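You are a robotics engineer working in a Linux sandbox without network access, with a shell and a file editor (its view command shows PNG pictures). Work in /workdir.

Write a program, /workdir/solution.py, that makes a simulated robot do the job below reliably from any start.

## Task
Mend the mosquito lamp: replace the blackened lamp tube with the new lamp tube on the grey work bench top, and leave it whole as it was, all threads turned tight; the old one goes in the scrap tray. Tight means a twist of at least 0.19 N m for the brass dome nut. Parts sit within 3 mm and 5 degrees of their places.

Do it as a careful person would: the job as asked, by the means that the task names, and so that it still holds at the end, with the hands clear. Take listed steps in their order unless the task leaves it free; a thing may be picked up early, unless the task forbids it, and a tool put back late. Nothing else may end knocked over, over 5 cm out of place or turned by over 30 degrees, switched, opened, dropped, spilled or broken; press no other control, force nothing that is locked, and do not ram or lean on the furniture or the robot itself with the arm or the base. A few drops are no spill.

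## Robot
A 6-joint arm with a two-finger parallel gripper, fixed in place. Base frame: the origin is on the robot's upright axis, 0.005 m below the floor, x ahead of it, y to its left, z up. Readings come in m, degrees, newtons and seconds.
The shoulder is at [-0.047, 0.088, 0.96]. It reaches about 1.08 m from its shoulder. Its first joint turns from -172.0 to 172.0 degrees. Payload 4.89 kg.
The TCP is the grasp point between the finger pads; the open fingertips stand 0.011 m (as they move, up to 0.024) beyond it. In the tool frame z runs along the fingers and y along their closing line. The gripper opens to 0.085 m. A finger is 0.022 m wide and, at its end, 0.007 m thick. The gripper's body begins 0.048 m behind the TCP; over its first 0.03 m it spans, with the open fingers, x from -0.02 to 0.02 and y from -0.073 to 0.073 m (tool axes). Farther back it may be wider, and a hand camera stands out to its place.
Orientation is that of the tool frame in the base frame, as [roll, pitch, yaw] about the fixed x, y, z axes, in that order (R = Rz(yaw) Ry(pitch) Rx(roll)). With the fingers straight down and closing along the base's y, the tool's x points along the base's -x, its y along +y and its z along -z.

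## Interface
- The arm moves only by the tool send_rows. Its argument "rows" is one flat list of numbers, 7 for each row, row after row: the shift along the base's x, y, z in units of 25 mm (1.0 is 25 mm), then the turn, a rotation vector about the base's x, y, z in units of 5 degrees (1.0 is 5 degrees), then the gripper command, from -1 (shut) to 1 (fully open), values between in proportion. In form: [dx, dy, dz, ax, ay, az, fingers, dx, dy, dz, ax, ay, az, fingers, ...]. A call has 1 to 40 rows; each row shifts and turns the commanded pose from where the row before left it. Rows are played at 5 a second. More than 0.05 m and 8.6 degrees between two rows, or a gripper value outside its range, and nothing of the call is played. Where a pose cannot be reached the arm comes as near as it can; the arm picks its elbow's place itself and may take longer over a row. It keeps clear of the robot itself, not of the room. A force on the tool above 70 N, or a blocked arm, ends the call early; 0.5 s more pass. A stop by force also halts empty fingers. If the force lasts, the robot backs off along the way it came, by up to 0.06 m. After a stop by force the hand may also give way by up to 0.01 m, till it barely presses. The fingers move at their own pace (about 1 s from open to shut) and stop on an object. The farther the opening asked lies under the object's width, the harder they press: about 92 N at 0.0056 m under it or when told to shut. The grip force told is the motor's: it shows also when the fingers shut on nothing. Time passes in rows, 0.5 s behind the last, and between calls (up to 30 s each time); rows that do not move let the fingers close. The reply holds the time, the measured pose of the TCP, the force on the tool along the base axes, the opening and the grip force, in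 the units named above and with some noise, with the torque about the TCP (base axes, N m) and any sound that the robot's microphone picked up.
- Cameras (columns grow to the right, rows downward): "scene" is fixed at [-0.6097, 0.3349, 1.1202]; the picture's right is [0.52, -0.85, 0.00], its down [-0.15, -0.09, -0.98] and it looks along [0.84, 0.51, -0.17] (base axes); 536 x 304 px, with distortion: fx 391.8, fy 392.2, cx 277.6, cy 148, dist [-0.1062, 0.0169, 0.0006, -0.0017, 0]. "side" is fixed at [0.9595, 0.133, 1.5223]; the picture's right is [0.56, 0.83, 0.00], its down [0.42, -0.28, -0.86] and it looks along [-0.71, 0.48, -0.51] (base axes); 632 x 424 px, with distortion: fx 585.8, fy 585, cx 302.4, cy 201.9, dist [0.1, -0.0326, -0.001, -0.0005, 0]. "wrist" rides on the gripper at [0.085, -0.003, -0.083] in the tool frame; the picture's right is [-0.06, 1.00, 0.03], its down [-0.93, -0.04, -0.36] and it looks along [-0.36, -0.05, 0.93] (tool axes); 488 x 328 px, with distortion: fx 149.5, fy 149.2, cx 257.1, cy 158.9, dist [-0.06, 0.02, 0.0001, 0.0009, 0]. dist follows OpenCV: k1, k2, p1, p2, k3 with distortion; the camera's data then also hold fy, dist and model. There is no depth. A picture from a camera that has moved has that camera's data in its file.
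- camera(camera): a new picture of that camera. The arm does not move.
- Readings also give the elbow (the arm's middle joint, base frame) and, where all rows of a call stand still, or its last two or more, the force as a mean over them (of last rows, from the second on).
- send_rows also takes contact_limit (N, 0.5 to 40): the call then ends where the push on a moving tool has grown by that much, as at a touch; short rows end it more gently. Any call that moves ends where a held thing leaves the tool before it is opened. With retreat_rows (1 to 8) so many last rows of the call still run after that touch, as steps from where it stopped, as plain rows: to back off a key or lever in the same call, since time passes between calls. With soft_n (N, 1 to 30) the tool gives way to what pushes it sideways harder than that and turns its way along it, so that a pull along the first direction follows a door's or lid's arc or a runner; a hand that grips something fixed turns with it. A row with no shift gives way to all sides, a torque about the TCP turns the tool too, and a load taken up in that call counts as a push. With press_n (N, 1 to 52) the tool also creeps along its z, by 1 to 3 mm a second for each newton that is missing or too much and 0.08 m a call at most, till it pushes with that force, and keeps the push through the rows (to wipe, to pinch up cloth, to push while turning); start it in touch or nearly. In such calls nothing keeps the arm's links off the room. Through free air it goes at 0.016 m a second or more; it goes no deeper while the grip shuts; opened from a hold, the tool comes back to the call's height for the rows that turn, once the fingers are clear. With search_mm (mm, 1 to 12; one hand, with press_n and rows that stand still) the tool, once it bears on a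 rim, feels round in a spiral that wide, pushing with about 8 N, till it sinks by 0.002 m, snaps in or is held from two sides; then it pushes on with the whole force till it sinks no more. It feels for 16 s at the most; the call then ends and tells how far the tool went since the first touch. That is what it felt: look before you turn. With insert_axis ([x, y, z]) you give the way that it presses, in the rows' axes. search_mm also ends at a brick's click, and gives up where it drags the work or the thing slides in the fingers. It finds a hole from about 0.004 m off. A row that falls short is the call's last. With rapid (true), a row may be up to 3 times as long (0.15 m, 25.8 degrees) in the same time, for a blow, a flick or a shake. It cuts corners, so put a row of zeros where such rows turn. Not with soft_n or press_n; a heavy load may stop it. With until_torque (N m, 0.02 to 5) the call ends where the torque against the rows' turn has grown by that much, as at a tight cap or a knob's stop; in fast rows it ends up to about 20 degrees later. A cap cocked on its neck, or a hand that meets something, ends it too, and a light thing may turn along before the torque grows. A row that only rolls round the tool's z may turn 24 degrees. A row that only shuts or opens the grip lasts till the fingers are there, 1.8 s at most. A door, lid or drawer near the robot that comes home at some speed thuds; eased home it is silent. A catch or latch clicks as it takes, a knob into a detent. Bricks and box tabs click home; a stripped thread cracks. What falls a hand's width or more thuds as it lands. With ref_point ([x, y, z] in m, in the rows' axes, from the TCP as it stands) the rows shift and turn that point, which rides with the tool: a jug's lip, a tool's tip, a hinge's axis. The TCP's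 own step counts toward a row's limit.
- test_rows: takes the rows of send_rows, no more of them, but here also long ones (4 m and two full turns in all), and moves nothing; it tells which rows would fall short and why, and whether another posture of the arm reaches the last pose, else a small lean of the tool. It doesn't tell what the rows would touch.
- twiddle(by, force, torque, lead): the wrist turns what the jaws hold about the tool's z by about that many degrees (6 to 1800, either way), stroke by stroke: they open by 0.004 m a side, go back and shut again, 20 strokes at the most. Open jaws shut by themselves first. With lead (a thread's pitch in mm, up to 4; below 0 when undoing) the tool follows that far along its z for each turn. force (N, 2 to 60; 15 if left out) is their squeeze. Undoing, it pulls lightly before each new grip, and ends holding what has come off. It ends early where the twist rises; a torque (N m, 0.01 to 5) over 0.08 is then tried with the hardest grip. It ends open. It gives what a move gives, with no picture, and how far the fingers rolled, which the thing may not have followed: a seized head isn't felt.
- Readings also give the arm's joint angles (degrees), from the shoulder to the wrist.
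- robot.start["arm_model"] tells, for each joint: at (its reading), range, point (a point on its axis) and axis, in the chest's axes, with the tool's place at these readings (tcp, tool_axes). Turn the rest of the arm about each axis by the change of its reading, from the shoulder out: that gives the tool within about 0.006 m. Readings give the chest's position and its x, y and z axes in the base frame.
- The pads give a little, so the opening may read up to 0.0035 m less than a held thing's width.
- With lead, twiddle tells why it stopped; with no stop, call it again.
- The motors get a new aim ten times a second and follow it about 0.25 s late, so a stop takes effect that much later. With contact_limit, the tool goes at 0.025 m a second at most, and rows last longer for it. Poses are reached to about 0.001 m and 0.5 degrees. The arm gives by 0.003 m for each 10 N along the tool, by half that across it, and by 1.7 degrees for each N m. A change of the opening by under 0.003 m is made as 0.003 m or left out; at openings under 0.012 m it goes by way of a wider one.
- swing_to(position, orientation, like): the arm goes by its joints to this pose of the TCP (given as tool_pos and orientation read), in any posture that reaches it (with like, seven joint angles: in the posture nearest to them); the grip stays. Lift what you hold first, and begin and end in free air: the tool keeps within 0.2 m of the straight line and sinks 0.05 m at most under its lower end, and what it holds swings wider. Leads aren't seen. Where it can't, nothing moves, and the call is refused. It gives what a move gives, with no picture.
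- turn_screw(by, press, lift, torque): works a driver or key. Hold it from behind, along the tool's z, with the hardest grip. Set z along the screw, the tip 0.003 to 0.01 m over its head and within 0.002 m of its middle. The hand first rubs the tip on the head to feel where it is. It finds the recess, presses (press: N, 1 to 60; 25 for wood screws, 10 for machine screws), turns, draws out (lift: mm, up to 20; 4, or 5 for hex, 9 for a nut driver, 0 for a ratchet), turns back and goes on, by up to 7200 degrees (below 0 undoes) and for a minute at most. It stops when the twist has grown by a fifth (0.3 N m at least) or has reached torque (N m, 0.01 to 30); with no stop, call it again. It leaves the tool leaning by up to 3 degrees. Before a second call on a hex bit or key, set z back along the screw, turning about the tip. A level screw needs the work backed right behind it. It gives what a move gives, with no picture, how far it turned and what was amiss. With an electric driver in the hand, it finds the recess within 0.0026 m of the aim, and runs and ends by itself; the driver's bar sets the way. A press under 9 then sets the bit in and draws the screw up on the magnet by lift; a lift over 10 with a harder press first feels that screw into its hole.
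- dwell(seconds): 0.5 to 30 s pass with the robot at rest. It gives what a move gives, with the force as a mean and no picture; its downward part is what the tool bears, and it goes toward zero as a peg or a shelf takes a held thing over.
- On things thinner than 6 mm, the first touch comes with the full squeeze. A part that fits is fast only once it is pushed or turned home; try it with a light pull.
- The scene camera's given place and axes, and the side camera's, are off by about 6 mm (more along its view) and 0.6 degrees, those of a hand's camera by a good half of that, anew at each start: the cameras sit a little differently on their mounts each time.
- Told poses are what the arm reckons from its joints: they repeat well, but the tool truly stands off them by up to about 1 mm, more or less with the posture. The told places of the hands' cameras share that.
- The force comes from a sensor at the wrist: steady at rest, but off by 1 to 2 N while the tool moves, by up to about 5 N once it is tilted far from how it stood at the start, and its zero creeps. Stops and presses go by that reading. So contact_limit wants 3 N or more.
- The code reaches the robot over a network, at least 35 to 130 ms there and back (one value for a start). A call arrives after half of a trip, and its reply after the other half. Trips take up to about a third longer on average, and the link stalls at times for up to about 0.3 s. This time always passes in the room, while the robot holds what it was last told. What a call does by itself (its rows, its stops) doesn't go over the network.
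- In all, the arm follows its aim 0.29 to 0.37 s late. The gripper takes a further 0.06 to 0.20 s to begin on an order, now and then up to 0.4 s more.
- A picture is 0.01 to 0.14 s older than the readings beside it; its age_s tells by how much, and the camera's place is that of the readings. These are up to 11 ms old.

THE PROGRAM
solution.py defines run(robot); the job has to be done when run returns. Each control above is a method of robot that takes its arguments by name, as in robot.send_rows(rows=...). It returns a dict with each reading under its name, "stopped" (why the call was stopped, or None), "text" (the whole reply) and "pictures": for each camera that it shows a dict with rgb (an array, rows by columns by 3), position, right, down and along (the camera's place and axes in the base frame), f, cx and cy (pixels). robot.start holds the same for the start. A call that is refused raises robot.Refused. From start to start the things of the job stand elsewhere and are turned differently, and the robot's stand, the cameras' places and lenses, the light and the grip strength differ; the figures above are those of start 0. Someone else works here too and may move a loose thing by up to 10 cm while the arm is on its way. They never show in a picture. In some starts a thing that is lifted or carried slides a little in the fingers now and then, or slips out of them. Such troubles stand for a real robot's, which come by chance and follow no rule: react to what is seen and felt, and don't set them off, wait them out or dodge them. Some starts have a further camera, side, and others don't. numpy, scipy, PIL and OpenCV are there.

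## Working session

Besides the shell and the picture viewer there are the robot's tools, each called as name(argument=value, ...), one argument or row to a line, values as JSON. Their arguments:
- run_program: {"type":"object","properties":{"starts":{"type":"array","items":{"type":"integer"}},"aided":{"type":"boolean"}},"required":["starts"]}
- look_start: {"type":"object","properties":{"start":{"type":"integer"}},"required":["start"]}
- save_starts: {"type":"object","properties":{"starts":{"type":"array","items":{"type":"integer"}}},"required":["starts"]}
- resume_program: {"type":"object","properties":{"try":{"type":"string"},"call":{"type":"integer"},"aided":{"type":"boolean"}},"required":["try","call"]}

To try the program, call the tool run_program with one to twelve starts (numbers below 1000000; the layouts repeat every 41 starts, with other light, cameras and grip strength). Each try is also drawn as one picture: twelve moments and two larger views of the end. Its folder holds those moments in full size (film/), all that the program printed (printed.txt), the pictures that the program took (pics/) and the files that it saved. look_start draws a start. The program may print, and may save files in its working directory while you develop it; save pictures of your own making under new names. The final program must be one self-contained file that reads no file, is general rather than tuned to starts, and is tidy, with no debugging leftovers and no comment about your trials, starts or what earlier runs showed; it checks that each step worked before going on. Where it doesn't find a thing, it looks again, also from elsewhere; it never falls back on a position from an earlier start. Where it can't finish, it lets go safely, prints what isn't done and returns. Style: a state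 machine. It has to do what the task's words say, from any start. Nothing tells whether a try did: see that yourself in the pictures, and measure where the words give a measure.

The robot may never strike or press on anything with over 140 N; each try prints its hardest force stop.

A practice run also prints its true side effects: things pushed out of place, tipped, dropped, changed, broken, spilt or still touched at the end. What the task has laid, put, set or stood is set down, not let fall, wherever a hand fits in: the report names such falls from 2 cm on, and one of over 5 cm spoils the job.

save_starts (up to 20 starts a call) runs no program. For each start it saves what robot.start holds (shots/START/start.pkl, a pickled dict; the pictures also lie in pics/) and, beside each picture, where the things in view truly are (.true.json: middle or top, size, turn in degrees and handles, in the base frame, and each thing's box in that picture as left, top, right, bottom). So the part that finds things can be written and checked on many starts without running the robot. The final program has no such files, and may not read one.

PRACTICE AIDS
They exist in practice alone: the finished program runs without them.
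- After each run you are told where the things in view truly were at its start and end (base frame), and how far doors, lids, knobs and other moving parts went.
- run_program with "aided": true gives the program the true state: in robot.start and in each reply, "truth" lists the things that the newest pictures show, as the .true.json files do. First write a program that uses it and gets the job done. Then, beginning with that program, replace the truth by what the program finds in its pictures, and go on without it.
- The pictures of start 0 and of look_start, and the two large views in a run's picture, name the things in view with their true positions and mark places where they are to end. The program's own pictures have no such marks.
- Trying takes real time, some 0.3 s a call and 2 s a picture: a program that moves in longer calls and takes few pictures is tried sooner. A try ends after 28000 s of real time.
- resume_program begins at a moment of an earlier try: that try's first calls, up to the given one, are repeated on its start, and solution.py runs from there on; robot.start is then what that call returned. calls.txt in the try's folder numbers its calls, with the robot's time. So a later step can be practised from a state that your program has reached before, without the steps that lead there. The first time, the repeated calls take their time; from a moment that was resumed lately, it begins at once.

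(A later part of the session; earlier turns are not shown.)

```bash
cd /workdir; cat src/e_view.py src/f_fit.py src/g_search.py
```

```text
# ---------------------------------------------------------------- pictures

def sample(image, pixels):
    """Values of an image at pixel positions of any shape."""
    spots = np.asarray(pixels, np.float32).reshape(-1, 2)
    padded = np.resize(spots, (len(spots) // 1024 + 1, 1024, 2))
    values = cv2.remap(image, padded, None, cv2.INTER_LINEAR, borderMode=cv2.BORDER_REPLICATE)
    return values.reshape((-1,) + image.shape[2:])[:len(spots)].reshape(pixels.shape[:-1] + image.shape[2:])


def ramp(values, low, high):
    return np.clip((values - low) / (high - low), 0, 1).astype(np.float32)


def blur(image, sigma):
    return cv2.GaussianBlur(image, (0, 0), sigma)


@dataclass
class Calibration:
    """What is learnt about the hand camera: how it sits off its told place, and how it shows grey."""
    mount: np.ndarray = field(default_factory=lambda: np.zeros(6))
    grey: np.ndarray = field(default_factory=lambda: np.ones(3))


class View:
    """A picture of the hand camera."""

    def __init__(self, picture, tool, gap, calibration):
        self.rgb = picture["rgb"].astype(np.float32)
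        axes = np.column_stack([picture["right"], picture["down"], picture["along"]])
        self.told = Pose(np.array(picture["position"]), Rotation.from_matrix(axes).as_matrix())
        self.focal = np.array([picture["f"], picture.get("fy", picture["f"])])
        self.centre = np.array([picture["cx"], picture["cy"]])
        self.distortion = picture.get("dist", np.zeros(5))
        self.calibration = calibration
        self.hand = Thing("hand", gripper(round(gap, 3)), pose=tool)
        self.clear = self._clear_of_hand()
        self.overexposed = ramp(self.rgb.min(axis=2), 236, 246)
        self.bleached = ramp(self.rgb.max(axis=2), 236, 246)

    @property
    def camera(self):
        mount = self.calibration.mount
        return self.told @ Pose(mount[:3], turn(mount[3:]))

    def pixels(self, points):
        local = self.camera.inverse().apply(points)
        x, y = np.moveaxis(local[..., :2] / np.maximum(local[..., 2:], 1e-3), -1, 0)
        k1, k2, p1, p2, k3 = self.distortion
        r2 = np.minimum(x * x + y * y, 3.5)
        gain = 1 + r2 * (k1 + r2 * (k2 + r2 * k3)) + 2 * np.clip(p1 * y + p2 * x, -0.02, 0.02)
        return np.stack([x * gain + p2 * r2, y * gain + p1 * r2], axis=-1) * self.focal + self.centre

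    def _clear_of_hand(self):
        clear = np.zeros(self.rgb.shape[:2], np.float32)
        clear[1:-1, 1:-1] = 1
        for solid in self.hand.solids:
            outline = cv2.convexHull(self.pixels(self.hand.to_world(solid.corners)).round().astype(np.int32))
            cv2.fillConvexPoly(clear, outline, 0)
        return cv2.erode(clear, np.ones((7, 7)))

    def shows(self, pixels):
        return sample(self.clear, pixels) > 0.99

    def balanced(self, sigma):
        """The smoothed picture without the bench's tint, which fades toward white by itself."""
        rgb = blur(self.rgb, sigma)
        return rgb / self.calibration.grey.astype(np.float32) ** ramp(rgb.min(axis=2, keepdims=True), 252, 224)

    def tints(self, sigma):
        """Redness and blueness against the bench's grey, and the brightness."""
        rgb = self.balanced(sigma) + 12
        return np.log(rgb[..., 0] / rgb[..., 1]), np.log(rgb[..., 2] / rgb[..., 1]), rgb.mean(axis=2)

    def roughness(self):
        shade = np.log(self.rgb.mean(axis=2) + 40)
        return blur(np.abs(blur(shade, 0.9) - blur(shade, 1.8)), 1.0)

    def colour(self, name):
        """How much each pixel looks like a colour, from 0 to 1."""
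        red, blue, bright = self.tints(0.8)
        hue, depth = np.degrees(np.arctan2(blue, red)), np.hypot(red, blue)
        if name.endswith("violet"):
            unclipped = ramp(self.rgb[..., 1], 252, 240)
            like = ramp(blue, 0.035, 0.08) * ramp(depth, 0.4, 0.28) * ramp(red, -0.1, -0.04) * unclipped
        elif name.endswith("green"):
            like = ramp(abs(wrap(hue + 135)), 35, 22) * ramp(depth, 0.035, 0.09)
        elif name == "brass":
            like = ramp(abs(wrap(hue + 65)), 40, 25) * ramp(depth, 0.08, 0.18) * ramp(depth, 1.1, 0.8)
        else:
            like = ramp(abs(wrap(hue + 15)), 35, 25) * ramp(red, 0.22, 0.45)
        return np.maximum(like, ramp(bright, 65, 40)) if name.startswith("black") else like

    def bare(self):
        """How surely each pixel shows the bare bench top; an overexposed one may show any pale thing."""
        red, blue, bright = self.tints(1.2)
        clipped = blur(self.rgb, 1.2).max(axis=2) > 245
        off = np.hypot(red, 0.6 * (blue + 0.02 * ramp(bright, 180, 80)))
        plain = (off < 0.04 + 0.04 * clipped) & (self.roughness() < 0.008) & (bright > 30) & (self.clear > 0)
        labels, count = ndimage.label(ndimage.binary_opening(plain, iterations=2))
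        areas = np.bincount(labels.ravel())
        greys = np.bincount(labels[off < 0.018], minlength=count + 1)
        keep = (areas > 150) & (greys > 0.3 * areas) & (np.arange(count + 1) > 0)
        return ndimage.binary_dilation(keep[labels], iterations=2) * (1 - 0.48 * self.overexposed)


def bench_grey(views, spots):
    """The commonest colour of the smooth, bright places among some spots at about bench height."""
    found = []
    for view in views:
        pixels = view.pixels(spots)
        rgb = sample(blur(view.rgb, 1.5), pixels)
        smooth = view.shows(pixels) & (sample(view.roughness(), pixels) < 0.005)
        found.append(rgb[smooth & (rgb.min(axis=1) > 90) & (rgb.max(axis=1) < 248)])
    shades = np.vstack(found + [np.ones((1, 3))])
    shades = shades[::len(shades) // 1500 + 1]
    shades /= shades.mean(axis=1, keepdims=True)
    alike = np.linalg.norm(shades[:, None] - shades, axis=2) < 0.012
    return shades[alike[np.argmax(alike.sum(axis=1))]].mean(axis=0)


# ---------------------------------------------------------------- fitting outlines to pictures

def hidden(points, view, things):
    """Which of the points a view can't show because of the things."""
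    eye = view.camera.p
    points = points + 0.003 * unit(eye - points)
    return np.any([np.zeros(len(points), bool)] + [thing.hides(eye, points, 0.001) for thing in things], axis=0)


class Edges:
    """A thing's edges that a view should show, each matched to the picture's nearest clear edge."""

    def __init__(self, thing, view, others, search):
        eye = view.camera.p
        points, steps, weight = map(np.concatenate, zip(*(solid.edges(thing.to_own(eye)) for solid in thing.solids)))
        world = thing.to_world(points)
        pixels = view.pixels(world)
        keep = view.shows(pixels) & ~thing.hides(eye, world, -0.0002) & ~hidden(world, view, others)
        self.view, self.points, pixels = view, points[keep], pixels[keep]
        along = view.pixels(thing.to_world(self.points + steps[keep])) - pixels
        self.length = weight[keep] * np.minimum(np.linalg.norm(along, axis=1), 6)
        along = unit(along)
        self.normal = along[:, ::-1] * (1, -1)

        offsets = np.arange(-search - 1.5, search + 1.6, 0.5)
        line = pixels[:, None] + offsets[:, None] * self.normal[:, None]
        profile = np.mean([sample(view.rgb, line + k * along[:, None]) for k in (-1, 0, 1)], axis=0)
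        slope = (profile[:, 2:] - profile[:, :-2]) / (profile.mean(axis=1, keepdims=True) + 60)
        shade = slope.mean(axis=2, keepdims=True)
        strength = np.sqrt(shade[..., 0] ** 2 + 3 * np.sum((slope - shade) ** 2, axis=2))
        strength = ndimage.convolve1d(strength, [0.25, 0.5, 0.25], axis=1, mode="nearest")
        before, here, after = strength[:, :-2], strength[:, 1:-1], strength[:, 2:]
        shift = offsets[2:-2] + 0.25 * (after - before) / np.maximum(2 * here - before - after, 1e-6)
        clarity = (here > before) * (here >= after) * here ** 2 / (here ** 2 + 0.04 ** 2)
        best = np.arange(len(pixels)), np.argmax(clarity * here ** 0.3 * np.exp(-(shift / search) ** 2), axis=1)
        self.shift, self.clarity = np.clip(shift[best], -search, search), clarity[best]
        self.target = np.sum(pixels * self.normal, axis=1) + self.shift

    def misses(self, thing):
        return self.target - np.sum(self.view.pixels(thing.to_world(self.points)) * self.normal, axis=1)


def agreement(thing, views, others=()):
    """The share of a thing's edges that the pictures bear out."""
    found = [Edges(thing, view, others, 2.0) for view in views]
    borne = sum(np.sum(e.length * e.clarity * np.exp(-(e.shift / 1.2) ** 2)) for e in found)
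    return float(borne / (20 + sum(e.length.sum() for e in found)))


def likeness(thing, views, others=()):
    """The share of a thing's face in the pictures that has its colour; what glare has bleached counts in part."""
    inner = thing.to_world(np.vstack([0.25 * solid.middle + 0.75 * solid.points for solid in thing.solids]))
    values = []
    for view in views:
        pixels = view.pixels(inner)
        shown = view.shows(pixels) & ~hidden(inner, view, others)
        values += list(sample(np.maximum(view.colour(thing.colour), 0.25 * view.bleached), pixels)[shown])
    return float(np.sum(values) / (len(values) + 5))


def leeway(shift=0.01, lift=0.0, tilt=0.0, yaw=20.0, size=0.0, stretch=0.0):
    """How far each of a thing's nine figures may be off before a fit."""
    return np.array([shift, shift, lift, tilt, tilt, yaw, size, stretch, stretch])


def fit(thing, views, doubt, others=(), searches=(6, 4, 3, 2, 2), frame=None, calibrate=False):
    """A copy of the thing, moved along and about a frame's axes onto its edges in the pictures.

    With calibrate, the camera's mount is corrected at the same time."""
    calibration, frame = views[0].calibration, frame or upright(thing.middle, 0)
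    doubt = np.concatenate([doubt, np.repeat([0.004, 0.5], 3) * calibrate])
    state = np.concatenate([np.zeros(9), calibration.mount])
    free = np.flatnonzero(doubt)

    def place(values):
        calibration.mount = values[9:].copy()
        return replace(thing, pose=thing.pose.turned(frame.R @ values[3:6], frame.p).shifted(frame.R @ values[:3]),
                       size=thing.size * (1 + values[6] + np.array([values[7], values[8], 0.0])))

    def misses(values, found):
        placed = place(values)
        return np.concatenate([edges.misses(placed) for edges in found])

    for search in searches:
        found = [Edges(place(state), view, others, search) for view in views]
        trust = np.concatenate([edges.length * edges.clarity for edges in found]) / search ** 2
        miss = misses(state, found)
        slopes = np.column_stack([(miss - misses(state + 0.01 * np.diag(doubt)[k], found)) / 0.01 for k in free])
        step = np.zeros(len(free))
        for softness in (1.0, 0.6, 0.4, 0.3):
            weight = trust / (1 + ((miss - slopes @ step) / (softness * search)) ** 2) ** 2
            step = np.linalg.solve(slopes.T * weight @ slopes + np.eye(len(free)),
                                   slopes.T * weight @ miss - state[free] / doubt[free])
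        state[free] += step * doubt[free]
    return place(state)


CREDIBLE = 0.42         # the credit that a sighting needs
PLAUSIBLE = 0.26        # the credit that will do where the thing is expected


def glare(thing, views):
    """How far a thing fades into an overexposed bench in the pictures, from 0 to 1. Only pale things do."""
    if thing.solids not in (TUBE, NUT):
        return 0.0
    return float(np.mean([sample(cv2.blur(view.overexposed, (45, 45)), view.pixels(thing.middle)) for view in views]))


def credit(thing, views, others=()):
    """How well the pictures bear a thing out by its edges and its colour, allowing for what glare hides."""
    faded = glare(thing, views)
    edges = agreement(thing, views, others) * (1 + faded)
    return edges * min(1.0, 0.5 + 2 * likeness(thing, views, others) + faded / 2)


def best_fit(starts, views, doubt, others=(), searches=(6, 4, 3, 2, 2)):
    """The most credible fit from several starts and from places beside it, with its credit."""
    score, found = 0.0, None
    for _ in range(4):
        fits = [fit(start, views, doubt, others, searches) for start in starts]
        scores = [credit(fitted, views, others) for fitted in fits]
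        if max(scores, default=0) < score + 0.01:
            break
        score, found = max(scores), fits[np.argmax(scores)]
        hop = 0.2 * span(np.ptp(found.corners, axis=0)) / np.sqrt(2)
        start = starts[np.argmax(scores)]
        starts = [start.at(found.pose.shifted(hop * heading(found.pose.yaw + angle)).at_height(start.pose.p[2]))
                  for angle in (0, 90, 180, 270)]
    return score, found


# ---------------------------------------------------------------- searching the bench

def lattice(centre, radius, height, step):
    """A block of points that stands on a spot, as an array of shape (nx, ny, nz, 3)."""
    across = np.arange(-round(radius / step), round(radius / step) + 1) * step
    return centre + np.stack(np.meshgrid(across, across, np.arange(0, height + step / 2, step), indexing="ij"), axis=-1)


def peaks(scores, apart):
    """The cells where a map of scores is highest within its neighbourhood, the best first."""
    cells = np.argwhere((scores == ndimage.maximum_filter(scores, apart)) & (scores > 0.05))
    return sorted(map(tuple, cells), key=lambda cell: -scores[cell])


def guesses(thing, views, centre, radius, others):
    """The thing at its likeliest places near a spot on the bench, judged by its colour in all views."""
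    corners = thing.at(upright(0 * UP, 0)).corners
    extent, height = np.hypot(*corners.T[:2]).max() + 0.02, corners[:, 2].max()
    step = 0.008 if extent > 0.075 else 0.004
    points = lattice(centre, radius + extent, height, step)
    votes, voters = np.zeros(points.shape[:3], np.float32), np.full(points.shape[:3], 0.5, np.float32)
    for view in views:
        pixels = view.pixels(points)
        shown = view.shows(pixels)
        votes += shown * sample(view.colour(thing.colour), pixels)
        voters += shown
    votes = (votes / voters) ** 2
    for other in others:
        likely = votes > 0.05
        votes[likely] *= other.distance(points[likely]) > 0.004

    offsets = lattice(np.zeros(3), extent, height, step)
    rim, width = len(offsets) // 2, len(points) - len(offsets) + 1

    def mean_vote(chosen):
        cells = np.random.default_rng(0).permutation(np.argwhere(chosen.reshape(offsets.shape[:3])))[:150]
        return sum(votes[i:i + width, j:j + width, k] for i, j, k in cells) / len(cells)

    yaws, scores = range(0, 180, 15), []
    for yaw in yaws:
        distance = thing.at(upright(0 * UP, yaw)).distance(offsets.reshape(-1, 3))
        scores.append(mean_vote(distance < step / 4) - mean_vote((distance > 0.007) & (distance < 0.018)))
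    way = np.argmax(scores, axis=0)
    return [thing.at(upright(points[i + rim, j + rim, 0], yaws[way[i, j]]))
            for i, j in peaks(np.max(scores, axis=0), 7)[:6]]


def lamp_poses(views, centre, radius, count=3):
    """The likeliest poses of the whole lamp: a light nut amid a green roof over a dark body, in every view."""
    spots, patch = (lattice(middle, half, 0, 0.005)[:, :, 0] for middle, half in ((centre, radius), (0 * UP, 0.07)))

    def share(plan, yaw, x, half):
        inside = np.all(abs(patch @ turn(yaw * UP) - (x, 0, 0))[..., :2] < half, axis=2)
        return np.maximum(cv2.filter2D(plan, -1, inside / inside.sum()), 0)

    yaws, scores = range(0, 180, 15), 0
    for view in views:
        dark = view.colour("black or green")
        body, roof, nut = (sample(0.6 + (image - 0.6) * view.clear, view.pixels(spots + z * UP))
                           for image, z in ((dark, BASE_TOP), (view.colour("green"), ROOF_SEAT + PLATE[1]),
                                            (1 - dark, NUT_SEAT + NUT_HEIGHT / 2)))
        shares = [[share(body, yaw, 0, (0.055, 0.035)), share(nut, yaw, 0, 0.008),
                   share(roof, yaw, 0.036, (0.012, 0.018)), share(roof, yaw, -0.036, (0.012, 0.018))] for yaw in yaws]
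        scores = scores + np.log((np.array(shares) + 0.2) / 0.8).sum(axis=1)
    return [upright(spots[cell], yaws[np.argmax(scores[:, cell[0], cell[1]])])
            for cell in peaks(np.exp(scores.max(axis=0)), 9)[:count]]


def convex_cover(mask):
    cover = np.zeros(mask.shape, np.uint8)
    cv2.fillConvexPoly(cover, cv2.convexHull(np.argwhere(mask)[:, ::-1].astype(np.int32)), 1)
    return cover > 0


class Bench:
    """A map of the bench: where its top is bare, and how high the clutter on it may reach."""

    STEP = 0.008

    def __init__(self, views, centre, known):
        points = lattice(centre, 0.52, 0.264, self.STEP)
        self.spots = points[:, :, 0]
        masks = [view.bare() for view in views]
        votes = sum(sample(mask, view.pixels(self.spots)) for view, mask in zip(views, masks))
        voters = sum(self._shown(view, known) for view in views)
        labels, _ = ndimage.label(ndimage.binary_opening((votes > 1.5) & (votes > 0.45 * voters), np.ones((3, 3))))
        self.bare = np.isin(labels, labels[self.distance(centre) < 0.14]) & (labels > 0)
        if not self.bare.any():
            raise Trouble("the bench top is not to be seen")
        self.top = convex_cover(self.bare)

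        free = sum(self._seen_through(points, view, mask) for view, mask in zip(views, masks))
        behind = self._near_bare(self.spots - 0.25 * unit(flat(centre))) > 0.5
        suspect = ndimage.binary_erosion(convex_cover(self.bare | behind), iterations=3)
        suspect &= ~ndimage.binary_dilation(self.covered(known), iterations=2)
        taken = np.logical_and.accumulate(free < 0.7, axis=2) & suspect[..., None]
        self.views, self.cluttered = views, taken[..., 0].astype(np.float32)
        beyond_shadows = self.depth(~self.covered(known)) > 0.06
        taken &= ndimage.binary_propagation(taken[..., 0] & beyond_shadows, mask=taken[..., 0])[..., None]
        self.clutter = points[taken & ~ndimage.binary_erosion(taken)]

    def _cells(self, points):
        return (points - self.spots[0, 0])[..., 1::-1] / self.STEP

    def _shown(self, view, things):
        unseen = hidden(self.spots.reshape(-1, 3), view, things).reshape(self.spots.shape[:2])
        return view.shows(view.pixels(self.spots)) & ~unseen

    def _near_bare(self, points):
        return sample(np.pad(ndimage.binary_dilation(self.bare), 1).astype(np.float32), self._cells(points) + 1)

    def _seen_through(self, points, view, mask):
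        """Which of the points a view has looked through at the bare top."""
        eye = view.camera.p
        ends = eye + (points - eye) * (eye[2] - self.spots[0, 0, 2]) / np.maximum(eye[2] - points[..., 2:], 0.001)
        return sample(mask, view.pixels(points)) * self._near_bare(ends)

    def distance(self, point):
        return np.linalg.norm((self.spots - point)[..., :2], axis=2)

    def depth(self, mask):
        """How far each spot lies within an area."""
        return (ndimage.distance_transform_edt(np.pad(mask, 1))[1:-1, 1:-1] - 0.5).astype(np.float32) * self.STEP

    def covered(self, things):
        cover = np.zeros(self.spots.shape[:2], np.uint8)
        for thing in things:
            cv2.fillConvexPoly(cover, cv2.convexHull(self._cells(thing.corners).round().astype(np.int32)), 1)
        return cover > 0

    def margins(self, thing, others):
        """For each yaw, how much bare top there would be all round a thing that stood on each spot."""
        half = np.ptp(thing.at(upright(0 * UP, 0)).corners, axis=0) / 2 + self.STEP / 3
        room, patch = self.depth(self.bare & ~self.covered(others)), lattice(0 * UP, 0.08, 0, self.STEP)[:, :, 0]
        return {yaw: cv2.erode(room, np.all(abs(patch @ turn(yaw * UP)) < half, axis=2).astype(np.uint8))
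                for yaw in range(0, 180, 15)}

    def is_clutter(self, sighting):
        """Whether a sighting is of a piece of clutter that has the same colour."""
        return sample(self.cluttered, self._cells(sighting.middle)) > 0.2 and likeness(sighting, self.views) > 0.15

    def rule_out(self, thing):
        self.bare &= ~self.covered([thing])

    def looks_taken(self, thing, view, hiding):
        """Whether a new view shows something coloured in a thing's place."""
        place = self.covered([thing]) & ndimage.binary_erosion(self._shown(view, hiding), iterations=2)
        colours = sample(view.balanced(1.2), view.pixels(self.spots))[place]
        return np.sum(np.ptp(colours, axis=1) > 20) > 3


def sootiness(view, base, socket):
    """By how much (as a logarithm) the glass of the tube in a socket is darker low down than in its middle."""
    def brightness(low, high):
        spots = [socket + (0, y, z) for y in either(0.0065) for z in np.linspace(low, high, 6)]
        return np.log(np.median(sample(view.rgb, view.pixels(base.to_world(spots)))) + 15)
    return brightness(0.052, 0.066) - brightness(0.026, 0.038)
```

```bash
cd /workdir; cat src/h_scene.py src/i_hand.py
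```

```text
# ---------------------------------------------------------------- keeping track of the things

BENCH_HEIGHT = 0.74     # where the search for the bench top begins
HEADROOM = 0.195        # over the bench top, clear of the whole lamp
OVERVIEW = 0.32         # over the bench top, clear of the leaflet


class Scene:
    """Where the things are, and the looking that keeps this up to date."""

    def __init__(self, arm):
        self.arm = arm
        self.calibration = Calibration()
        self.base = Thing("lamp base", BASE, "green")
        self.cage = Thing("cage", CAGE, "black or green")
        self.roof = Thing("roof", ROOF, "green")
        self.nut = Thing("dome nut", NUT, "brass")
        self.new_tube = Thing("new tube", TUBE, "violet")
        self.old_tube = Thing("blackened tube", TUBE, "black or violet")
        self.sound_tube = Thing("sound tube", TUBE, "violet")
        self.tray = Thing("scrap tray", TRAY, "red")
        self.parts = [self.base, self.cage, self.roof, self.nut, self.new_tube, self.old_tube, self.sound_tube]
        self.seats = {self.base: 0 * UP, self.cage: BASE_TOP * UP, self.roof: ROOF_SEAT * UP, self.nut: NUT_SEAT * UP}
        self.mounted = set(self.seats)
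        self.level = BENCH_HEIGHT
        self.bench = None
        self.bumps = []

    @property
    def scale(self):
        return self.base.size[0]

    @property
    def lamp(self):
        """The base and all that is mounted on it, as one thing."""
        solids = [Solid(solid.corners + self.seats[part])
                  for part in self.parts if part in self.mounted for solid in part.solids]
        return replace(self.base, name="lamp", solids=solids)

    def seat(self, part, yaw=0.0):
        return upright(self.base.to_world(self.seats[part]), self.base.pose.yaw + yaw)

    def place_lamp(self, pose, size=None):
        self.base.pose = pose
        for part in self.parts:
            part.size = part.size if size is None else size
        for part in self.mounted:
            part.pose = self.seat(part)

    def others(self, *but):
        return [thing for thing in self.parts + [self.tray] if thing.pose is not None and thing not in but]

    def under(self, position):
        return flat(position) + self.level * UP

    def look(self):
        picture = self.arm.robot.camera(camera="wrist")["pictures"]["wrist"]
        return View(picture, self.arm.pose, self.arm.gap, self.calibration)

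    def look_from(self, spot, height, turned=0.0, back=0.0):
        """A view with the empty hand over a spot, or some way back from it toward the camera's side."""
        arm = self.arm
        yaw = arm.facing_out(spot) + turned
        pose = arm.reach.pulled_in(downward(self.under(spot) + height * UP + back * heading(yaw), yaw))
        top = max(pose.p[2], arm.aim.p[2])
        arm.opening = arm.FULL_GAP
        if arm.move(arm.aim.at_height(top), pose.at_height(top), pose, rest=2):
            raise Trouble("the arm was stopped on its way to a look")
        return self.look()

    def close_views(self, spot, turns, back=0.0):
        turns = sorted(turns, reverse=self.arm.reach.posture(self.arm.pose)[1] < 0)
        return [self.look_from(spot, HEADROOM + 0.012, turned, back) for turned in turns]

    def wide_views(self, spot, spread):
        out = unit(flat(spot - self.arm.reach.shoulder))
        steps = ((-0.6, 0), (-0.5, 1), (0.6, 1), (0.7, 0), (0.6, -1), (-0.5, -1))
        return [self.look_from(spot + spread * (ahead * out + aside * np.cross(UP, out)), OVERVIEW)
                for ahead, aside in steps]

    def subject(self, thing):
        """A thing as it is looked for, and the things that may hide it; the base is sought with all that is on it."""
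        return (self.lamp, self.others(*self.mounted)) if thing is self.base else (thing, self.others(thing))

    def likeliest_lamp(self, views, spot):
        lamp = replace(self.lamp, size=np.ones(3))
        starts = [lamp.at(pose @ upright(0 * UP, yaw))
                  for pose in lamp_poses(views, spot, 0.6) for yaw in range(0, 180, 30)]
        return best_fit(starts, views, leeway(lift=0.015, size=0.03), searches=(10, 8, 6, 4, 3, 2))[1]

    def recognise(self, thing, views, spot, radius):
        """The thing as the views show it within a radius of a spot, or None."""
        shape, others = self.subject(thing)
        starts = guesses(shape, views, self.under(spot), radius, others)
        starts = [start for start in starts if not self.clashes(start, others)][:3] + [shape]
        if thing.solids is TUBE:
            starts = [start.at(start.pose.turned(yaw * UP, start.middle)) for start in starts for yaw in (0, 60, 120)]
        if thing in self.seats and thing is not self.base:
            starts.append(shape.at(self.seat(thing)))
        doubt = leeway(stretch=0.08 * (thing is self.tray), yaw=20.0 * (thing is not self.nut))
        score, found = best_fit(starts, views, doubt, others)
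        if score > PLAUSIBLE and self.bench and span(found.middle - shape.middle) < 0.004:
            return found
        return found if score > CREDIBLE and not self.clashes(found, others) else None

    def clashes(self, thing, others):
        """Whether a thing would stand on the bench where something else does."""
        foot = thing.pose.p + 0.005 * UP
        if foot[2] > self.level + 0.012:
            return False
        return any(other.distance([foot])[0] < 0 for other in others) or self.bench and self.bench.is_clutter(thing)

    def adopt(self, thing, found):
        """Takes over a sighting. The things look the same when turned half round, so the nearer way round is kept."""
        pose = found.pose
        if thing.pose is not None and pose.R[:, 0] @ thing.pose.R[:, 0] < 0:
            pose = pose @ upright(0 * UP, 180)
        if thing is self.base:
            unmoved = span(pose.p - thing.pose.p) < 0.002
            self.place_lamp(Pose(thing.pose.p, pose.R) if unmoved else pose)
            return
        thing.pose, thing.size = pose, found.size
        self.mounted.discard(thing)
        if thing in self.seats and np.linalg.norm(pose.p - self.seat(thing).p) < 0.004:
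            self.mounted.add(thing)

    def open_sides(self, thing):
        """Two turns of the wrist at which the other things hide a thing least."""
        shape, others = self.subject(thing)

        def unseen(turned):
            eye = self.under(shape.middle) + 0.085 * heading(self.arm.facing_out(shape.middle) + turned) + 0.29 * UP
            return sum(other.hides(eye, shape.corners, 0.005).mean() for other in others)
        return min(((middle - 50, middle + 50) for middle in (0, -45, 45, -90, 90)),
                   key=lambda turns: round(sum(map(unseen, turns)), 1))

    def locate(self, thing):
        """Looks at a thing from close by, and gives those views. If it has gone, searches ever more widely."""
        spot, spreads = thing.middle, [0.1, 0.22]
        for _ in range(5):
            views = self.close_views(spot, self.open_sides(thing))
            if glare(thing, views) > 0.25:
                views += self.close_views(spot, (-120, 0, 120))
            found = self.recognise(thing, views, spot, 0.13)
            if found and span(found.middle - spot) < 0.03:
                self.adopt(thing, found)
                return views
            while not found and spreads:
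                spread = spreads.pop(0)
                found = self.recognise(thing, self.wide_views(spot, spread), spot, 1.8 * spread)
            if not found:
                break
            self.adopt(thing, found)
            spot = thing.middle
        raise Trouble(f"the {thing.name} is not to be found")

    def confirm(self, thing, view, within=0.005):
        """Checks in a view that a thing is where it is believed to be, and gives its pose as seen there."""
        shape, others = self.subject(thing)
        doubt = leeway(shift=0.005, yaw=10.0 * (thing is not self.nut))
        found = fit(shape, [view], doubt / 3, others, searches=(3, 2, 2))
        score, rival = best_fit([found], [view], doubt, others)
        if score > credit(found, [view], others) + 0.08:
            found = rival
        if span(found.middle - shape.middle) > within or credit(found, [view], others) < PLAUSIBLE:
            raise Trouble(f"the {shape.name} is not where it was")
        return found.pose

    def track_lamp(self, view):
        """Checks that the lamp has stayed. One view tells its yaw well, but its place less well than is known."""
        self.place_lamp(Pose(self.base.pose.p, self.confirm(self.base, view, within=0.007).R))

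    def tray_cover(self):
        """Looks at the tray, and gives the share of its floor that something covers."""
        views = self.locate(self.tray)
        floor = self.tray.to_world(lattice(0.01 * UP, 0.05, 0, 0.002) * (1, 0.6, 1))
        redness = [sample(view.tints(0.8)[0], view.pixels(floor)) for view in views]
        return np.mean([red < 0.35 * np.median(red) for red in redness])

    def comfort(self, pose, opening, *but):
        """A mark for a hand pose, 0 at best: room on the way down to it counts most, then a wrist in mid range.

        It also counts against a pose if the hand has met something there in much the same posture."""
        hand = Thing("hand", swept_hand(round(opening, 3), tuple(pose.R[2].round(2))), pose=pose)
        mark = -0.00005 * abs(self.arm.reach.posture(pose)[1]) - (hand.corners[:, 2].min() < self.level)
        outlines = np.vstack([thing.outline for thing in self.others(*but)])
        for points, weight in ((outlines, 1.0), (self.bench.clutter, 0.6)):
            room = hand.distance(points[np.linalg.norm((points - pose.p)[:, :2], axis=1) < 0.22]).min(initial=1)
            mark -= weight * np.interp(room, (-0.05, 0, 0.009, 0.03), (0.14, 0.06, 0.015, 0))
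        return mark - 0.04 * sum(span(bump.p - pose.p) < 0.02 and np.linalg.norm(turn_vector(bump.R.T @ pose.R)) < 18
                                 for bump in self.bumps)

    def free_places(self, thing, others):
        """Marked poses for standing a thing on the bench, the best first.

        A good one has room all round, is near the lamp, and is away from the bench's edge and from the tray."""
        bench, reach = self.bench, self.arm.reach
        spare = reach.radius(self.level + 0.14) - bench.distance(reach.shoulder)
        crowding = np.maximum(0.08 + np.ptp(thing.corners[:, 2]) - bench.distance(self.tray.pose.p), 0)
        appeal = (0.2 * np.minimum(bench.depth(bench.top), 0.11) + 0.3 * np.minimum(spare, 0.04)
                  - 0.06 * bench.distance(self.base.pose.p) - 0.2 * crowding)
        places = []
        for yaw, margin in bench.margins(thing, others).items():
            marks = (appeal + np.minimum(margin, 0.03) + 0.2) * (margin > 0.004) * (spare > 0)
            places += [(marks[cell], upright(bench.spots[cell], yaw)) for cell in peaks(marks, 7)[:3]]
        return sorted(places, key=lambda place: -place[0])

    def prospects(self, newcomer, *but):
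        """A mark for the room that a newcomer on the bench leaves for the big parts that are still to come off."""
        total, others = 0.0, self.others(*but) + [newcomer]
        for part in (self.roof, self.cage):
            if part in self.mounted and self.new_tube not in self.mounted:
                for mark, pose in self.free_places(part, others)[:1]:
                    total, others = total + mark, others + [part.at(pose)]
        return total


# ---------------------------------------------------------------- handling

SQUEEZE = 0.004         # how far the opening is set under a held thing's width
LEEWAY = 0.016          # how far the opening is set over the width of a thing to be taken
PAD_MIDDLE = 0.009      # from the fingertips to the middle of the grip
FEELING = {"step": 0.001, "contact_limit": 3}
WARY = {"step": 0.005, "contact_limit": 6}


def best(options, complaint):
    """The choice with the highest mark among (mark, choice) pairs."""
    if not options:
        raise Trouble(complaint)
    return max(options, key=lambda option: option[0])[1]


def top_mark(options):
    return max((mark for mark, _ in options), default=-np.inf)


def grip_pose(thing, grip, yaw, pitch=0.0):
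    """The tool pose that has the pads on a thing's axis and the fingertips' lower corner at the grip's height."""
    pose = downward(thing.to_world(grip.tips * UP), thing.pose.yaw + yaw, pitch)
    pads = pose.shifted(abs(pose.R[2]) @ (0.011, 0, PAD_MIDDLE) * UP)
    return pads.shifted((PAD_MIDDLE - fingertip(grip.width)) * pads.R[:, 2])


class Hand:
    """Takes things, carries them and puts them down."""

    def __init__(self, arm, scene):
        self.arm, self.scene = arm, scene
        self.held = None
        self.hold = None

    def tool_for(self, pose):
        """The tool pose that puts the held thing at a pose."""
        return pose @ self.hold.inverse()

    def _holding(self, thing, pose):
        self.held, self.hold = thing, self.arm.pose.inverse() @ pose
        self.arm.pivot = self.hold.p
        thing.pose = pose

    def check_grip(self):
        if self.held:
            self.held.pose = self.arm.pose @ self.hold
            if self.arm.squeeze < 3:
                raise Trouble(f"the {self.held.name} slipped out")

    def move(self, *goals, **options):
        """A move that is to meet nothing."""
        stopped = self.arm.move(*goals, **options)
        self.check_grip()
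        if stopped:
            self.scene.bumps.append(self.arm.pose)
            raise Trouble("the hand met something on its way")

    def touch(self, depth):
        """Feels downward. Returns whether something was met."""
        stopped = self.arm.nudge(-depth * UP, **FEELING)
        self.check_grip()
        return bool(stopped)

    def raised(self, pose, height=HEADROOM):
        """The pose, raised till the fingers and what they hold are at least so high over the bench."""
        low = pose.apply(fingertip(self.arm.opening) * UP)[2]
        if self.held:
            low = min(low, self.held.at(pose @ self.hold).corners[:, 2].min())
        return pose.shifted(max(0.0, self.scene.level + height - low) * UP)

    def go_over(self, pose):
        self.move(self.raised(self.arm.aim), self.raised(pose), step=0.02 if self.held else 0.03, rest=2)

    def grips(self, thing, grip, pitches=(0,), goals=()):
        """Marked tool poses for taking a thing such that, if goals are given, it can be put at one of them.

        A pitch counts against a pose, the more so if it keeps the camera from seeing the thing's side."""
        allows = self.arm.reach.allows
        poses = [(pitch, grip_pose(thing, grip, yaw, pitch)) for yaw in grip.yaws for pitch in pitches]
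        return [(self.scene.comfort(pose, grip.width + LEEWAY, thing) - 0.0003 * max(-pitch, 3 * pitch), (grip, pose))
                for pitch, pose in poses
                if allows(pose) and (not goals or any(allows(goal @ thing.pose.inverse() @ pose) for goal in goals))]

    def close_on(self, thing, width):
        """Shuts the fingers on a thing, which thereby comes to lie midway between them."""
        self.arm.fingers(width - SQUEEZE)
        if self.arm.squeeze < 6 or abs(self.arm.gap - width) > 0.003:
            raise Trouble(f"the fingers did not find the {thing.name}")
        across = unit(flat(self.arm.pose.R[:, 1]))
        pads = self.arm.pose.apply((fingertip(width) - PAD_MIDDLE) * UP)
        return thing.pose.shifted(across * (across @ (pads - thing.pose.p)))

    def take(self, thing, grips):
        arm, scene = self.arm, self.scene
        grip, pose = best(grips, f"the {thing.name} is out of reach")
        width = grip.width * scene.scale
        arm.opening = width + LEEWAY
        self.go_over(pose)
        self.move(self.raised(pose, thing.corners[:, 2].max() - scene.level + 0.02), rest=1, **WARY)
        view, believed = scene.look(), thing.pose
        if thing in scene.mounted:
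            scene.track_lamp(view)
        else:
            seen = scene.confirm(thing, view, within=0.007)
            thing.pose = seen.turned(np.clip(wrap(believed.yaw - seen.yaw) / 2, -1, 1) * UP, seen.p)
        pose = thing.pose @ believed.inverse() @ pose
        self.move(pose.at_height(arm.aim.p[2]))
        self.move(pose, step=0.002, contact_limit=4)
        arm.settle(pose)
        pose = self.close_on(thing, width)
        if thing.solids is not TUBE:
            arm.fingers(width - 2 * SQUEEZE)
        if not self.lift(thing, pose, pull=8):
            raise Trouble(f"the {thing.name} does not come free")

    def lift(self, thing, pose, pull):
        """Lifts the gripped thing unless that takes more than a given pull. Returns whether it came free."""
        arm, start = self.arm, self.arm.aim
        hold = arm.pose.inverse() @ pose
        if (arm.nudge(0.008 * UP, step=0.001, contact_limit=pull) or arm.force[2] < -pull
                or arm.nudge(0.027 * UP, step=0.003, contact_limit=pull)):
            arm.move(start, step=0.002)
            return False
        self.scene.mounted.discard(thing)
        self._holding(thing, arm.pose @ hold)
        self.check_grip()
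        return True

    def study(self):
        """Looks at the held thing, and takes it into account if it has slid in the fingers."""
        view, thing = self.scene.look(), self.held
        others = self.scene.others(thing)
        pads = self.arm.pose @ upright((fingertip(self.arm.gap) - PAD_MIDDLE) * UP, 0)
        spin = 25.0 * (thing.solids in (TUBE, ROOF))
        steady = fit(thing, [view], np.array([0.001, 0, 0.001, 0, 0.2, spin, 0, 0, 0]), others, (3, 2, 2, 2), pads)
        doubt = np.array([0.0015, 0.0003, 0.006, 0.5, 8.0, spin, 0, 0, 0])
        fits = [fit(thing.at(thing.pose.shifted(-sag * UP)), [view], doubt, others, (8, 6, 4, 3, 2, 2), pads)
                for sag in np.arange(0, 0.04, 0.006)]
        found = max([steady] + fits, key=lambda fitted: agreement(fitted, [view], others) + 0.1 * (fitted is steady)
                    - 3 * np.linalg.norm(fitted.pose.p - thing.pose.p))
        spun = thing.at(thing.pose @ upright(0 * UP, (thing.pose.inverse() @ found.pose).yaw))
        slid = np.linalg.norm(found.corners - spun.corners, axis=1).mean() > 0.0025
        self._holding(thing, found.pose if slid else spun.pose)
        return view

    def let_go(self):
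        """Opens the fingers and draws the hand up."""
        arm = self.arm
        self.held, arm.pivot = None, np.zeros(3)
        if arm.force[2] > 2:
            arm.nudge(arm.GIVE[2] * (arm.force[2] - 1) * UP)
        arm.fingers(arm.gap + LEEWAY)
        back = arm.aim.shifted(-0.035 * arm.aim.R[:, 2])
        arm.move(back, self.raised(back), step=0.015, rest=2)

    def put_down_anyhow(self):
        """Lowers what is held till something bears it, and lets go."""
        if self.held and self.arm.squeeze > 3:
            self.arm.nudge(-(self.arm.pose.p[2] - self.scene.level) * UP, step=0.002, contact_limit=3)
        self.let_go()

    def parking_place(self):
        arm, scene, thing = self.arm, self.scene, self.held
        options = []
        for mark, pose in scene.free_places(thing, scene.others(thing)):
            mark += scene.prospects(thing.at(pose), thing)
            for goal in (pose, pose @ upright(0 * UP, 180)):
                if arm.reach.allows(self.tool_for(goal)):
                    options.append((mark + scene.comfort(self.tool_for(goal), arm.gap + LEEWAY, thing), goal))
        return best(options, f"there is no room for the {thing.name}")

    def set_down(self):
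        """Stands the held thing on a free place of the bench."""
        scene, thing, goal = self.scene, self.held, self.parking_place()
        self.go_over(self.tool_for(goal))
        if scene.bench.looks_taken(thing.at(goal), self.study(), scene.others()):
            scene.bench.rule_out(thing.at(goal))
            raise Trouble(f"something stands where the {thing.name} was to go")
        self.move(self.tool_for(goal).shifted(0.02 * UP), **WARY)
        met = self.touch(0.07)
        if thing.pose.p[2] > scene.level + 0.004:
            self.study()
        if not met or thing.pose.p[2] > scene.level + 0.007:
            scene.bench.rule_out(thing)
            raise Trouble(f"the {thing.name} did not come to rest on the bench")
        thing.pose = upright(scene.under(thing.pose.p), thing.pose.yaw)
        self.let_go()
        thing.pose = scene.confirm(thing, scene.look(), within=0.007)

    def work_in(self, home, search):
        """Presses the held part down, feeling round wherever it catches. Returns whether it came below a height."""
        arm, part = self.arm, self.held
        for _ in range(5):
            arm.press()
            self.check_grip()
            caught = part.pose.p[2]
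            if caught < home:
                self.study()
                return part.pose.p[2] < home
            arm.press(search_mm=search)
            self.check_grip()
            if part.pose.p[2] > caught - 0.0015:
                break
        return False

    def mount(self, yaws, seating):
        """Lowers the held part into its seat, at the yaw that has the camera outward and the wrist in mid range."""
        arm, scene, part = self.arm, self.scene, self.held
        outward = unit(flat(scene.seat(part).p - scene.base.pose.p))
        tools = {yaw: self.tool_for(scene.seat(part, yaw)) for yaw in yaws}
        yaw = best([(200 * outward @ tool.R[:, 0] - abs(arm.reach.posture(tool)[1]), yaw)
                    for yaw, tool in tools.items() if arm.reach.allows(tool)],
                   f"the seat of the {part.name} is out of reach")
        for twist, search in ((0, 3), (0, 5), (2, 4), (-2, 4)):
            self.go_over(tools[yaw])
            scene.track_lamp(self.study())
            goal = scene.seat(part, yaw + twist)
            self.move(self.tool_for(goal).at_height(arm.aim.p[2]))
            self.move(self.tool_for(goal).shifted((seating.depth + 0.015) * UP), rest=1, **WARY)
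            self.study()
            arm.settle(self.tool_for(goal).shifted((seating.depth + 0.003) * UP))
            if self.touch(seating.depth + 0.011) and self.work_in(goal.p[2] + seating.home, search):
                break
            self.lift(part, part.pose, pull=8)
        else:
            raise Trouble(f"the {part.name} did not go into its seat")
        if part is scene.roof:
            arm.roll(wrap(scene.seat(part, yaw).yaw - part.pose.yaw), 1)
        scene.mounted.add(part)
        self.let_go()
        view = scene.look()
        scene.track_lamp(view)
        scene.confirm(part, view)

    def laying_path(self, along, side):
        """Tool poses that tip the held tube over its foot into the tray while it swivels between the pads."""
        tray, scale = self.scene.tray, self.scene.scale
        floor = tray.pose.p + TRAY_FLOOR * UP
        pads = (fingertip(self.arm.gap) - PAD_MIDDLE) * UP
        lever, half = self.hold.inverse().apply(pads)[2], TUBE_LENGTH * scale / 2
        path = []
        for tilt in np.arange(25.0, 91.0, 2.5):
            edge = floor + np.interp(tilt, (25, 50, 72), (0.005 - half, 0.008 - half, -half)) * along
            axis = np.sin(np.radians(tilt)) * along + np.cos(np.radians(tilt)) * UP
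            spot = edge + lever * axis + FOOT_HALF[0] * np.cross(axis, np.cross(UP, along))
            pose = downward(spot, bearing(side * along), -side * np.interp(tilt, (25, 70), (25, 0)))
            if spot[2] > floor[2] + PAD_MIDDLE + 0.003:
                path.append(pose.shifted(-pose.R @ pads))
        return path

    def lay_in_tray(self):
        arm, scene, tube = self.arm, self.scene, self.held
        pads = (fingertip(arm.gap) - PAD_MIDDLE) * UP
        options = []
        for along in (scene.tray.pose.R[:, 0], -scene.tray.pose.R[:, 0]):
            for side in (1, -1):
                path = self.laying_path(along, side)
                slack, roll = np.transpose([arm.reach.posture(pose) for pose in path])
                if abs(roll).max() < arm.reach.roll_limit - 20:
                    room = min(scene.comfort(pose, arm.gap, tube, scene.tray) for pose in path[::4] + path[-1:])
                    options.append((room + min(slack.min() - 0.02, 0), (along, side)))
        along, side = best(options, "the scrap tray is out of reach")
        self.go_over(self.laying_path(along, side)[0])
        scene.tray.pose = scene.confirm(scene.tray, self.study(), within=0.015)
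        path = self.laying_path(along, side)
        inside = path[0].shifted(0.015 * along + 0.012 * UP)
        self.move(inside.shifted(0.04 * UP), inside, path[0].shifted(0.012 * UP), **WARY)
        if not self.touch(0.03) or arm.pose.p[2] > path[0].p[2] + 0.012:
            raise Trouble("the blackened tube did not reach the floor of the tray")
        self.hold = self.hold.shifted((arm.pose.p[2] - path[0].p[2]) / -path[0].R[2, 2] * UP)
        arm.pivot = pads
        arm.move(*self.laying_path(along, side), contact_limit=20)
        foot = scene.tray.to_world((TRAY_FLOOR + FOOT_HALF[0]) * UP) - TUBE_LENGTH / 2 * along
        tube.pose = upright(foot, bearing(along)).turned(90 * np.cross(UP, along), foot)
        self.let_go()
```

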